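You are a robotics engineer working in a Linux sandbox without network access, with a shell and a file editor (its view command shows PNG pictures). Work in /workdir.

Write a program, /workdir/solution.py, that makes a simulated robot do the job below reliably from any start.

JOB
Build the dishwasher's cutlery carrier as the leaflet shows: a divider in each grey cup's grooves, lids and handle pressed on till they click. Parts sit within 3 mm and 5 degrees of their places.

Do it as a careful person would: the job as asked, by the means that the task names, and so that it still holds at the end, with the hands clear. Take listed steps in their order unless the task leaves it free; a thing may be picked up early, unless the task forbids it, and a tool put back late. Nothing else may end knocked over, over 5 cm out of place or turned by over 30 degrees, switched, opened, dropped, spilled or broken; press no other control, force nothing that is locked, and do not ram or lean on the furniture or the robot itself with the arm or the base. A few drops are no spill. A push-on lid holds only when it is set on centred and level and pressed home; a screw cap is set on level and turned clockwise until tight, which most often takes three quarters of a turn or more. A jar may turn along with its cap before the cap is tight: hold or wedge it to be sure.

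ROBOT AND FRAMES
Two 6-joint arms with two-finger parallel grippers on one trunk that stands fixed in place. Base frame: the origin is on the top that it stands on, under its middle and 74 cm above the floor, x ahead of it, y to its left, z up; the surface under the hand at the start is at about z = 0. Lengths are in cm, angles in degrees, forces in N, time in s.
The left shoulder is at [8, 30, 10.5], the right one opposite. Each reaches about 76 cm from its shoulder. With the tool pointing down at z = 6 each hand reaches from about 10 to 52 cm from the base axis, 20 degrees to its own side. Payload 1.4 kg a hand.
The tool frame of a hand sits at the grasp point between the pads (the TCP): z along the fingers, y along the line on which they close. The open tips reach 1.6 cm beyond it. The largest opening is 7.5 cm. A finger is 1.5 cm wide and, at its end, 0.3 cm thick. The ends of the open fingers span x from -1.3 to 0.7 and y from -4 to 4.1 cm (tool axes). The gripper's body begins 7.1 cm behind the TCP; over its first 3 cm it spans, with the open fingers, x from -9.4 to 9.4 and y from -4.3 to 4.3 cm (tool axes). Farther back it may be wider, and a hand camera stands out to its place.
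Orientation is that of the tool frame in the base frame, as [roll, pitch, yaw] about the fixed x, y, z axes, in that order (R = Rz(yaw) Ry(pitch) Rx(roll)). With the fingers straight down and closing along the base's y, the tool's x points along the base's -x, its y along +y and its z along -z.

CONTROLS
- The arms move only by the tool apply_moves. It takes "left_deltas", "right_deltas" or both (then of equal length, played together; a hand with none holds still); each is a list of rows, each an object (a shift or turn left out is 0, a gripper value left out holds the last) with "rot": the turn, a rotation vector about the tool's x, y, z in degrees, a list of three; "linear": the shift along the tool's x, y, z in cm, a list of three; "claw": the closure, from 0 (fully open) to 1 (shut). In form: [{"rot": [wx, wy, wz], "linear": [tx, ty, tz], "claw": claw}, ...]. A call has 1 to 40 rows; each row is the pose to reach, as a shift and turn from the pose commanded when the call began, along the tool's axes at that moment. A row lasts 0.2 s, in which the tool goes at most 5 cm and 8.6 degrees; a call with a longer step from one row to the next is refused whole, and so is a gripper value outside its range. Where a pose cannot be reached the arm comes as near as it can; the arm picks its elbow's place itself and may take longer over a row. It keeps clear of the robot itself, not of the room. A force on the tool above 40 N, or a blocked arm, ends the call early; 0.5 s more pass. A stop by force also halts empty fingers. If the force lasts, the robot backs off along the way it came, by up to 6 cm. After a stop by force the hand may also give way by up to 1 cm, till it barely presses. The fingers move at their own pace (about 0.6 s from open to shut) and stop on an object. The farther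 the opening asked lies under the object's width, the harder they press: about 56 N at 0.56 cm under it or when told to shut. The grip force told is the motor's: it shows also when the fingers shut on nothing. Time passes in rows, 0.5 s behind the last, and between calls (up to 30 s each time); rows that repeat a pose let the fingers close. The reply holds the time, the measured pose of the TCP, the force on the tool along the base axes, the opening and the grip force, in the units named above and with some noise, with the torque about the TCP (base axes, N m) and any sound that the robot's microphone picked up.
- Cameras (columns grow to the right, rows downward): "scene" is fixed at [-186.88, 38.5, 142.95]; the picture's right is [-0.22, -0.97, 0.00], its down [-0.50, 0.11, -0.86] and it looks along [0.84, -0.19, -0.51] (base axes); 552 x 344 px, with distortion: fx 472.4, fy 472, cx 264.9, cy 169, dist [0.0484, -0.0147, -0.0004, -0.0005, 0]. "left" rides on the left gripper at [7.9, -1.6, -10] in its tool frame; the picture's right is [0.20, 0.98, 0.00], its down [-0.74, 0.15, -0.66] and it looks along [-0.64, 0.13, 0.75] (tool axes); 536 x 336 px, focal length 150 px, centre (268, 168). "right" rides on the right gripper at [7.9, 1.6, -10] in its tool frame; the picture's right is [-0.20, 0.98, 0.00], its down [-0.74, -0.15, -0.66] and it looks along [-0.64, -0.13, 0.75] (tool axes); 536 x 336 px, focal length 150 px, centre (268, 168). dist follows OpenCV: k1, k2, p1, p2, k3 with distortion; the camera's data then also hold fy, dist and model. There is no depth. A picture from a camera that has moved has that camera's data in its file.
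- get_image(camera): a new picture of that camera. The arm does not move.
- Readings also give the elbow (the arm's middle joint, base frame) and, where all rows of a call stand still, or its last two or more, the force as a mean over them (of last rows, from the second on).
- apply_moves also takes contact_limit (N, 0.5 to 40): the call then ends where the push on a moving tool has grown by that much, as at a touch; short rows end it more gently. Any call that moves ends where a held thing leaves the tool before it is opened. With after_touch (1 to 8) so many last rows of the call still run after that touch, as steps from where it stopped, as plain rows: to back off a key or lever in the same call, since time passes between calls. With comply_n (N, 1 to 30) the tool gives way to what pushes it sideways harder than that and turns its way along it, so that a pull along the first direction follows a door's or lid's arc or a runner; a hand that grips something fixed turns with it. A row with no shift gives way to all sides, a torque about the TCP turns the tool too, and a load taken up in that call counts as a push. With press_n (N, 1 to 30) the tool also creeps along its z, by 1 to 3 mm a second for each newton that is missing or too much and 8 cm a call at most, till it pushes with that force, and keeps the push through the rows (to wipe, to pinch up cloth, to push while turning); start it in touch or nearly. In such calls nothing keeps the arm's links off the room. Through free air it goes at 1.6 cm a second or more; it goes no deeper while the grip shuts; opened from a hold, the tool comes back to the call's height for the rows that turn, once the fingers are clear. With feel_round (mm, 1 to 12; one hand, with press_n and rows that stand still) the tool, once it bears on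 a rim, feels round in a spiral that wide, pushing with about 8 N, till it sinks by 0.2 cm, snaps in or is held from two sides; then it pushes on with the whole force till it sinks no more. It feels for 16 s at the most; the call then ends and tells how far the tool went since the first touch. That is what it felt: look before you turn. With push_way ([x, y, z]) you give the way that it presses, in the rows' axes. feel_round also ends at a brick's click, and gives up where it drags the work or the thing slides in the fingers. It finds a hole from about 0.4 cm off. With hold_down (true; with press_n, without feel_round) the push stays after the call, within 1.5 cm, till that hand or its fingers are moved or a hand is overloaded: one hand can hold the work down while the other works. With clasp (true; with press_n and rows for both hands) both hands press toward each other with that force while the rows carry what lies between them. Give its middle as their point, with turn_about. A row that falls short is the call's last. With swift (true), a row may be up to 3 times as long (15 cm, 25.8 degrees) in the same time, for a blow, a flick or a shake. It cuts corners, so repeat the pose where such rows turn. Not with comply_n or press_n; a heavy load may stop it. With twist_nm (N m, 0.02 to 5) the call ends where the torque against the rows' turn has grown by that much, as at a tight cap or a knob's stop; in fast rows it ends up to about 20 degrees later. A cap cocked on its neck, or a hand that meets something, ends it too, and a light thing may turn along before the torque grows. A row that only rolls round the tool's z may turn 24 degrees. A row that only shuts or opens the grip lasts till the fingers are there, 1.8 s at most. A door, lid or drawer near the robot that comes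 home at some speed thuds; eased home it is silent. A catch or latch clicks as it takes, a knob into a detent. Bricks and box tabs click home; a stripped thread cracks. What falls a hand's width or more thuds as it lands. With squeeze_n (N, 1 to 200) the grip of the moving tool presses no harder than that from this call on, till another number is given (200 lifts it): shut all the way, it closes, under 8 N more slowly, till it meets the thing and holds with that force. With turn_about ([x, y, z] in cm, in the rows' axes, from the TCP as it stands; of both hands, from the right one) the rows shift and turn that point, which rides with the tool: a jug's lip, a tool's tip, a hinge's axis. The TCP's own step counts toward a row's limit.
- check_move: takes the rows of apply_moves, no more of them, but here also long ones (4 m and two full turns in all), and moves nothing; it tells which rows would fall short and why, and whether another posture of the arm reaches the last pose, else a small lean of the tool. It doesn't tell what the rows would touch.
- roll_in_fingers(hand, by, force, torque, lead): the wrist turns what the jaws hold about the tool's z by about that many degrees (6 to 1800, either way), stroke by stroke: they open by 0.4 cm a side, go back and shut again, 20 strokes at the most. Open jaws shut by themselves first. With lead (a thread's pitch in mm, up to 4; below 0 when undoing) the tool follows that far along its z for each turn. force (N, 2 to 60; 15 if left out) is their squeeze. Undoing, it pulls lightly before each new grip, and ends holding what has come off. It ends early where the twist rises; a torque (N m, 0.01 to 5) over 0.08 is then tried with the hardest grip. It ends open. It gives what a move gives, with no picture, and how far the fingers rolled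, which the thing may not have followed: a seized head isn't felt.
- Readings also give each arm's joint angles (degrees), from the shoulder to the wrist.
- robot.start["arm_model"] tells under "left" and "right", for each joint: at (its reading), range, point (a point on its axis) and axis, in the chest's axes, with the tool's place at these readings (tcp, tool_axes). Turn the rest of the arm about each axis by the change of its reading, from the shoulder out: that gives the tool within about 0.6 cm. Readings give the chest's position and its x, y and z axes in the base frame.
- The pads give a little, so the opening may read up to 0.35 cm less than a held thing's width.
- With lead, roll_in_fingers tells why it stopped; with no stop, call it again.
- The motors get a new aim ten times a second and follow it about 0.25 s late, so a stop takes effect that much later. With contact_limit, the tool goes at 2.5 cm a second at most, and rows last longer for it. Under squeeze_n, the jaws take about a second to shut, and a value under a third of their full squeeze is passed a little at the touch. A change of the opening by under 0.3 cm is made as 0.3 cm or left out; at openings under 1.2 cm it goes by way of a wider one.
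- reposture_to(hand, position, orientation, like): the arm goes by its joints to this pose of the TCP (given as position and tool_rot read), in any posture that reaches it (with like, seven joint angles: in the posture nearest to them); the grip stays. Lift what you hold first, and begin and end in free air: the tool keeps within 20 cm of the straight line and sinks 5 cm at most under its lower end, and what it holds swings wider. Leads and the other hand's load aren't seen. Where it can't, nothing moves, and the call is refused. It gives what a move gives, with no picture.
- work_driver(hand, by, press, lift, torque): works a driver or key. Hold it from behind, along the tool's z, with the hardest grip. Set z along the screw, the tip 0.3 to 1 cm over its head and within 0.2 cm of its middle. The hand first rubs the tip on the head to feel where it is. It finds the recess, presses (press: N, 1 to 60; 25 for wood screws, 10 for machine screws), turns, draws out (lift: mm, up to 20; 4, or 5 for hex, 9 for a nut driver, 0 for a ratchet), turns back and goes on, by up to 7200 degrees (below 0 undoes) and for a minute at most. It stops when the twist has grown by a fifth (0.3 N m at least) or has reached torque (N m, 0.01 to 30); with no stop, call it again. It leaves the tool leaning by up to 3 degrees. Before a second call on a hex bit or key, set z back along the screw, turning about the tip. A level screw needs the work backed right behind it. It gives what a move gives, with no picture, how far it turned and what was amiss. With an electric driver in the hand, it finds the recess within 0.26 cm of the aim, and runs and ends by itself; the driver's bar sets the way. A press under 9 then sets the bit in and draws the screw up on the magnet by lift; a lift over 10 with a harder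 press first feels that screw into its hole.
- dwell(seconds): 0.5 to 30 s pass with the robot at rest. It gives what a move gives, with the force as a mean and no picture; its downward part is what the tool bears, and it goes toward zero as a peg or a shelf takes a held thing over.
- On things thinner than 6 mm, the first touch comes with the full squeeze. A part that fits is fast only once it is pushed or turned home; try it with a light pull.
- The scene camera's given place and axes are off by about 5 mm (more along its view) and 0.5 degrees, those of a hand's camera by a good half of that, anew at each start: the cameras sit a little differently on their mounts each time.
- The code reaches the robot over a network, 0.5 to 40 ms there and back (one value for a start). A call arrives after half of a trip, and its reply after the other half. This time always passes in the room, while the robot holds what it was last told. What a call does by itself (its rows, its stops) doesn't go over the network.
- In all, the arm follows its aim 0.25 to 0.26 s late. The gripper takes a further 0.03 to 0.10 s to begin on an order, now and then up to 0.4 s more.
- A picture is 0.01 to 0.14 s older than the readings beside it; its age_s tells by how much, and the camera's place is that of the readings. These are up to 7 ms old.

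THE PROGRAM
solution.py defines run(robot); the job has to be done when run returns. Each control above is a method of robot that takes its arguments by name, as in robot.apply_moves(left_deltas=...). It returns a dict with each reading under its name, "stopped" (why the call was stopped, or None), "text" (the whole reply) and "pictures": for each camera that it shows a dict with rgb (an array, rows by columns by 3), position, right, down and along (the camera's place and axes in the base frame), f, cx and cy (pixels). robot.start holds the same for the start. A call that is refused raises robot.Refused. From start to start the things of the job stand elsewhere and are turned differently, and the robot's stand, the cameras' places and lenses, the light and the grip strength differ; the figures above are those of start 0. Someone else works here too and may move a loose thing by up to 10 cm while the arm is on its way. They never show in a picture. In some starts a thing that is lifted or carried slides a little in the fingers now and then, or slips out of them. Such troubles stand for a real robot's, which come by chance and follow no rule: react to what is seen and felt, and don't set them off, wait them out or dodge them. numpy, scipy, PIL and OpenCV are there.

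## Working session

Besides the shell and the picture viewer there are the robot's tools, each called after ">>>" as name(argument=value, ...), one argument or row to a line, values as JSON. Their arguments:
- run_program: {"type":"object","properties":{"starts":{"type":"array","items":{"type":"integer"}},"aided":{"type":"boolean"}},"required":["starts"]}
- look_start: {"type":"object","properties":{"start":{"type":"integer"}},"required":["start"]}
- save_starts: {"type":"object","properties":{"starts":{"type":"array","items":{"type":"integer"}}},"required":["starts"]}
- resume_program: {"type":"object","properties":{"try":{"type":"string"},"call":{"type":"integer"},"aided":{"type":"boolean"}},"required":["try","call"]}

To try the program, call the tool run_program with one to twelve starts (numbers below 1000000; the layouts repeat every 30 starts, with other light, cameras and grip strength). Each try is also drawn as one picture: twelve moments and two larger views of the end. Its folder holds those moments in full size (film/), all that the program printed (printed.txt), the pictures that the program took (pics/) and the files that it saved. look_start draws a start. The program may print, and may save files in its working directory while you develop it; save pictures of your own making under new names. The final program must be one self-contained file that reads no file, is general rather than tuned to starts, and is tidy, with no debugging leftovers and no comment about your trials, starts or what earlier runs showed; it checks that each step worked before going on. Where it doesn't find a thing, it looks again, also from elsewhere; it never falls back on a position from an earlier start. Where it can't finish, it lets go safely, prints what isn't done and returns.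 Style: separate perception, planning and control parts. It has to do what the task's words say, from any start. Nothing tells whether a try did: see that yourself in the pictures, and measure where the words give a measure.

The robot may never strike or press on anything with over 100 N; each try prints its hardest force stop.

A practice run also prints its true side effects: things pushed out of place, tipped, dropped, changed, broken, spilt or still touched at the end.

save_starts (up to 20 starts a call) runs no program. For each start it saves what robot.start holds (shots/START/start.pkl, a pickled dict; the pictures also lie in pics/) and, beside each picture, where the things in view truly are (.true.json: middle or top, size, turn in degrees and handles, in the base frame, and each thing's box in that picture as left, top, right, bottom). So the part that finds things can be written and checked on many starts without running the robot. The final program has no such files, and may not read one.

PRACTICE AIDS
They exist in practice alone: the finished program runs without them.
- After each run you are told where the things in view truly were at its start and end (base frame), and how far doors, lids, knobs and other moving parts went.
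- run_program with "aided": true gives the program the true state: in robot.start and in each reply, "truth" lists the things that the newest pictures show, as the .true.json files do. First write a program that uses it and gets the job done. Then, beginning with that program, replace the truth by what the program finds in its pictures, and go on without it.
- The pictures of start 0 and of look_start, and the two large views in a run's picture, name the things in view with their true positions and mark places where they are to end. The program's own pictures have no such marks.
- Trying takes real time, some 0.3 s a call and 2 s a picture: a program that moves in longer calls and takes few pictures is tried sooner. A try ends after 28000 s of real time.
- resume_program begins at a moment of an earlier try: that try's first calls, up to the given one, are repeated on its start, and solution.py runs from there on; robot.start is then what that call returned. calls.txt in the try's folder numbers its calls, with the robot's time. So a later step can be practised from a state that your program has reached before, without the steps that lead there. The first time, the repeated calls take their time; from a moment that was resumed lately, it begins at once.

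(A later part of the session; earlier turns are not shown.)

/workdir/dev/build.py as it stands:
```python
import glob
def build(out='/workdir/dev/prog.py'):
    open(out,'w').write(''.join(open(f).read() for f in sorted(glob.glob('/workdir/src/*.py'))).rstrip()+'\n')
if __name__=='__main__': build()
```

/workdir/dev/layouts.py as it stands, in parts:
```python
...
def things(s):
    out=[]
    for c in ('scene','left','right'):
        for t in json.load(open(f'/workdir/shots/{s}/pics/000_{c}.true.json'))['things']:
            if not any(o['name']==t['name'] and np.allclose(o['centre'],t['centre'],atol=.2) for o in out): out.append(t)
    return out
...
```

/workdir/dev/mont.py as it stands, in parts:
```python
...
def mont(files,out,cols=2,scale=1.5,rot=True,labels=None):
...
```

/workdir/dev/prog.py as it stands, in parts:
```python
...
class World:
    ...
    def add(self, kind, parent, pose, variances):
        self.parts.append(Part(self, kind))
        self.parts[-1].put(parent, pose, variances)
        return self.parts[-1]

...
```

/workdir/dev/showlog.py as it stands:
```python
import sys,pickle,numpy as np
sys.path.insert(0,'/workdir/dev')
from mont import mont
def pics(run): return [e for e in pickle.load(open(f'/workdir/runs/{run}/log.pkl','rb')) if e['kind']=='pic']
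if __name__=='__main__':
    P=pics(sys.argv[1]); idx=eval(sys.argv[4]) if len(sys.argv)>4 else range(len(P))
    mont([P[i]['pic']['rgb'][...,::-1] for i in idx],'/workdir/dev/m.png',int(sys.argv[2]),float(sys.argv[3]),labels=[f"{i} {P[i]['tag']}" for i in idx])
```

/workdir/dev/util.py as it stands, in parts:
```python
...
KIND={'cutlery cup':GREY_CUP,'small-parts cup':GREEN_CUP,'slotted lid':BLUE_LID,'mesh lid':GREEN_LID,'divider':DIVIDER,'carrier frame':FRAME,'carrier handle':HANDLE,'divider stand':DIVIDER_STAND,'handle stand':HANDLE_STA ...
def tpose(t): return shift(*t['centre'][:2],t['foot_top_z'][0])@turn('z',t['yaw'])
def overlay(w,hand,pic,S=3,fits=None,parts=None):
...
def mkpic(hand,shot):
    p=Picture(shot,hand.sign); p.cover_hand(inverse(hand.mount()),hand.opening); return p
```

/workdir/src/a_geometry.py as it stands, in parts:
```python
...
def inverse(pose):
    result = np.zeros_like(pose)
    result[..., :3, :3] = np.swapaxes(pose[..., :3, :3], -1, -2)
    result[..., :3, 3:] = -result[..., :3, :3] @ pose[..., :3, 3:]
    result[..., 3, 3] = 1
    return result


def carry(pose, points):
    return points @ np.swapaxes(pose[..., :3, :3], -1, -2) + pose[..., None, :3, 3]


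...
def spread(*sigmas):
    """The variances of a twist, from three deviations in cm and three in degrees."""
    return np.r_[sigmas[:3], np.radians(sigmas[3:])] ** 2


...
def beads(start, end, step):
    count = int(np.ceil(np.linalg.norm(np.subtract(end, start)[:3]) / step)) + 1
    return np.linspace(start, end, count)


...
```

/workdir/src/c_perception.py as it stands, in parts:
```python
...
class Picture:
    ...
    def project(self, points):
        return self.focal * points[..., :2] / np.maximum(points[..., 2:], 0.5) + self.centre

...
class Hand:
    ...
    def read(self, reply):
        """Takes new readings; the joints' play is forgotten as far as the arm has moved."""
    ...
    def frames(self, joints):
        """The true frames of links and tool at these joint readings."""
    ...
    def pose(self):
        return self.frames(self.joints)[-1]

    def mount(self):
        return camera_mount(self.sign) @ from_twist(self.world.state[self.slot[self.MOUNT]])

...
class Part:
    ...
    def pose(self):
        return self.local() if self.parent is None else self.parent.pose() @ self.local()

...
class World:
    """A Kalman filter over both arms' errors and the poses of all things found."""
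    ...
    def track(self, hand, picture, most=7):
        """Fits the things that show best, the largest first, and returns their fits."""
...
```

View /workdir/dev/m.png

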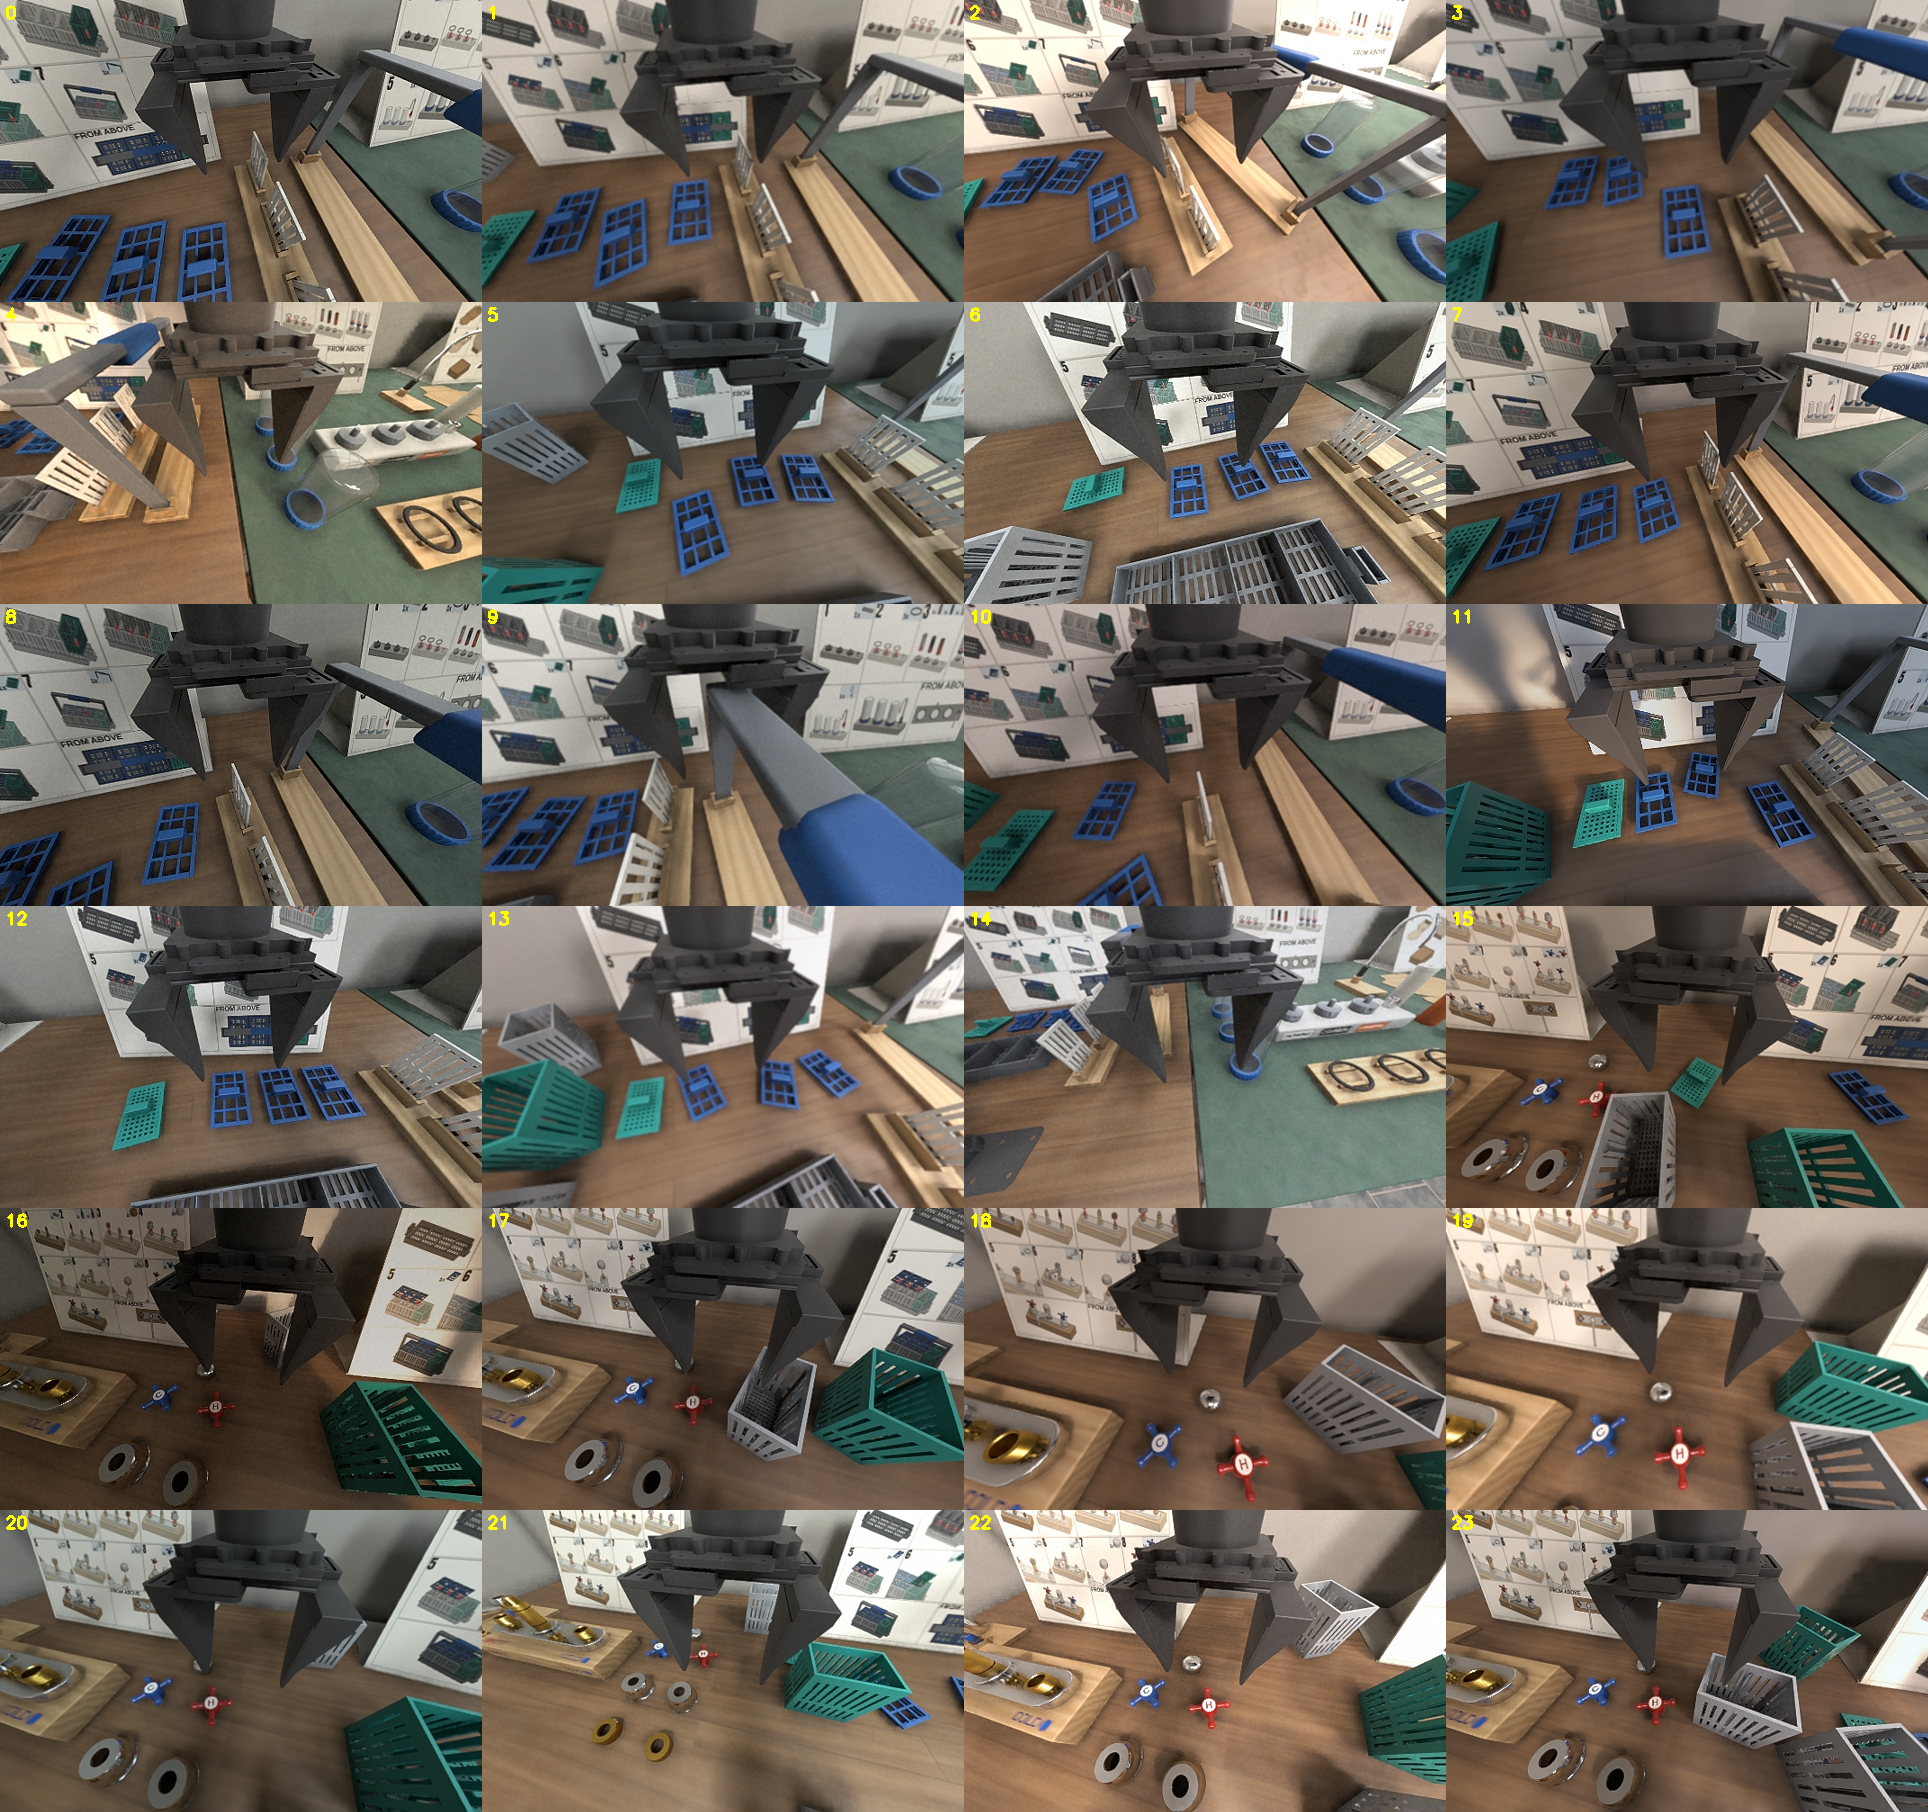

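```bash
cd /workdir/src; cat >> a_geometry.py <<'E'
# Balls that enclose the arm: link, then x, y, z and radius of the first and the last ball of a row.
ARM_BALLS = [(1, (0, 0, 0, 5.5), (0, 0, 26.4, 4.5)), (2, (3, 0, 5, 4), (24.5, 0, 6, 4)),
             (3, (3, 0, 0, 4), (7.4, 0, 3, 4.5)), (5, (0, 0, 0, 3.8), (6, 0, 0, 3.5)),
             (6, (-7.8, -4.4, -7.6, 1.8), (-7.8, 4.4, -7.6, 1.8)), (6, (-4.4, -4.4, -7.6, 1.9), (-4.4, 4.4, -7.6, 1.9)),
             (6, (-0.8, -4.4, -7.6, 1.8), (-0.8, 4.4, -7.6, 1.8)), (6, (1, 0, -15, 2), (6, 0, -14, 2)),
             (6, (8.7, -1.2, -11, 3), (8.7, 1.2, -11, 3))]


def arm_balls(frames):
    """Centres and radii of the balls round an arm, its fingers left out."""
    rows = [(link, beads(first, last, 0.9 * first[3])) for link, first, last in ARM_BALLS]
    return (np.concatenate([carry(frames[link], row[:, :3]) for link, row in rows], -2),
            np.concatenate([row[:, 3] for _, row in rows]))


E
cd ../dev; python3 build.py; cat > t_arm.py <<'E'
from util import *
from showlog import pics
from layouts import things
ims=[]
for run,idx in (('005_start0',(0,3,8,9,20,24)),('006_start14',(3,4,23,30))):
  w=World(); s=int(run.split('start')[1])
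  for t in things(s):
    if t['name'] in KIND: w.add(KIND[t['name']],None,tpose(t),spread(.05,.05,.02,.05,.05,.5))
  for i,e in enumerate(pics(run)):
    for h in w.hands.values(): h.read(e['rep'])
    h=w.hands[e['h']]; pic=mkpic(h,e['pic']); w.track(h,pic)
    if i not in idx: continue
    im=overlay(w,h,pic,2,parts=[0]); cam=inverse(h.pose()@h.mount())
    for o in w.hands.values():
        c,r=arm_balls(o.frames(o.joints))
        if o is h: c,r=c[:7],r[:7]
        m=np.zeros(im.shape[:2],np.uint8)
        sph=np.random.default_rng(0).normal(size=(300,3)); sph/=np.linalg.norm(sph,axis=1)[:,None]
        for p,rr in zip(carry(cam,c),r):
            if p[2]>rr+1: cv2.fillConvexPoly(m,cv2.convexHull(np.int32(pic.project(p+rr*sph)*2)),1)
        cv2.drawContours(im,cv2.findContours(m,cv2.RETR_LIST,cv2.CHAIN_APPROX_SIMPLE)[0],-1,(0,0,255),1)
    a=np.radians(np.arange(0,360,6))
    for cx,cy,rad,z in ((0,0,7,0),(0,0,7,4),(0,0,5,10),(0,0,3,20),(6,30,4,0),(6,-30,4,0),(6,30,4,6),(6,-30,4,6)):
        P=carry(cam,np.c_[cx+rad*np.cos(a),cy+rad*np.sin(a),a*0+z])
        for u in pic.project(P[P[:,2]>2])*2: cv2.circle(im,(int(u[0]),int(u[1])),1,(255,255,0),-1)
    ims.append(im)
mont(ims,'m.png',2,.85)
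for e in pics('006_start20')[::6]: print([(t['centre'],t['yaw']) for t in e['truth'] if t['name']=='cutlery cup'])
E
python3 t_arm.py
```

```text
[([20.9, 13.6, 5.0], -103.0), ([41.1, 25.1, 5.0], -85.0), ([19.5, 28.6, 5.0], 92.0)]
[([20.9, 13.6, 5.0], -103.0), ([41.1, 25.1, 5.0], -85.0), ([19.5, 28.6, 5.0], 92.0)]
[([20.9, 13.6, 5.0], -103.0), ([41.1, 25.1, 5.0], -85.0), ([19.5, 28.6, 5.0], 92.0)]
[([20.9, 13.6, 5.0], -103.0), ([41.1, 25.1, 5.0], -85.0), ([19.5, 28.6, 5.0], 92.0)]
[([20.9, 13.6, 5.0], -103.0), ([41.1, 25.1, 5.0], -85.0), ([19.5, 28.6, 5.0], 92.0)]
[([20.9, 13.6, 5.0], -103.0), ([41.1, 25.1, 5.0], -85.0), ([19.5, 28.6, 5.0], 92.0)]
[([20.9, 13.6, 5.0], -103.0), ([41.1, 25.1, 5.0], -85.0), ([19.5, 28.6, 5.0], 92.0)]
```

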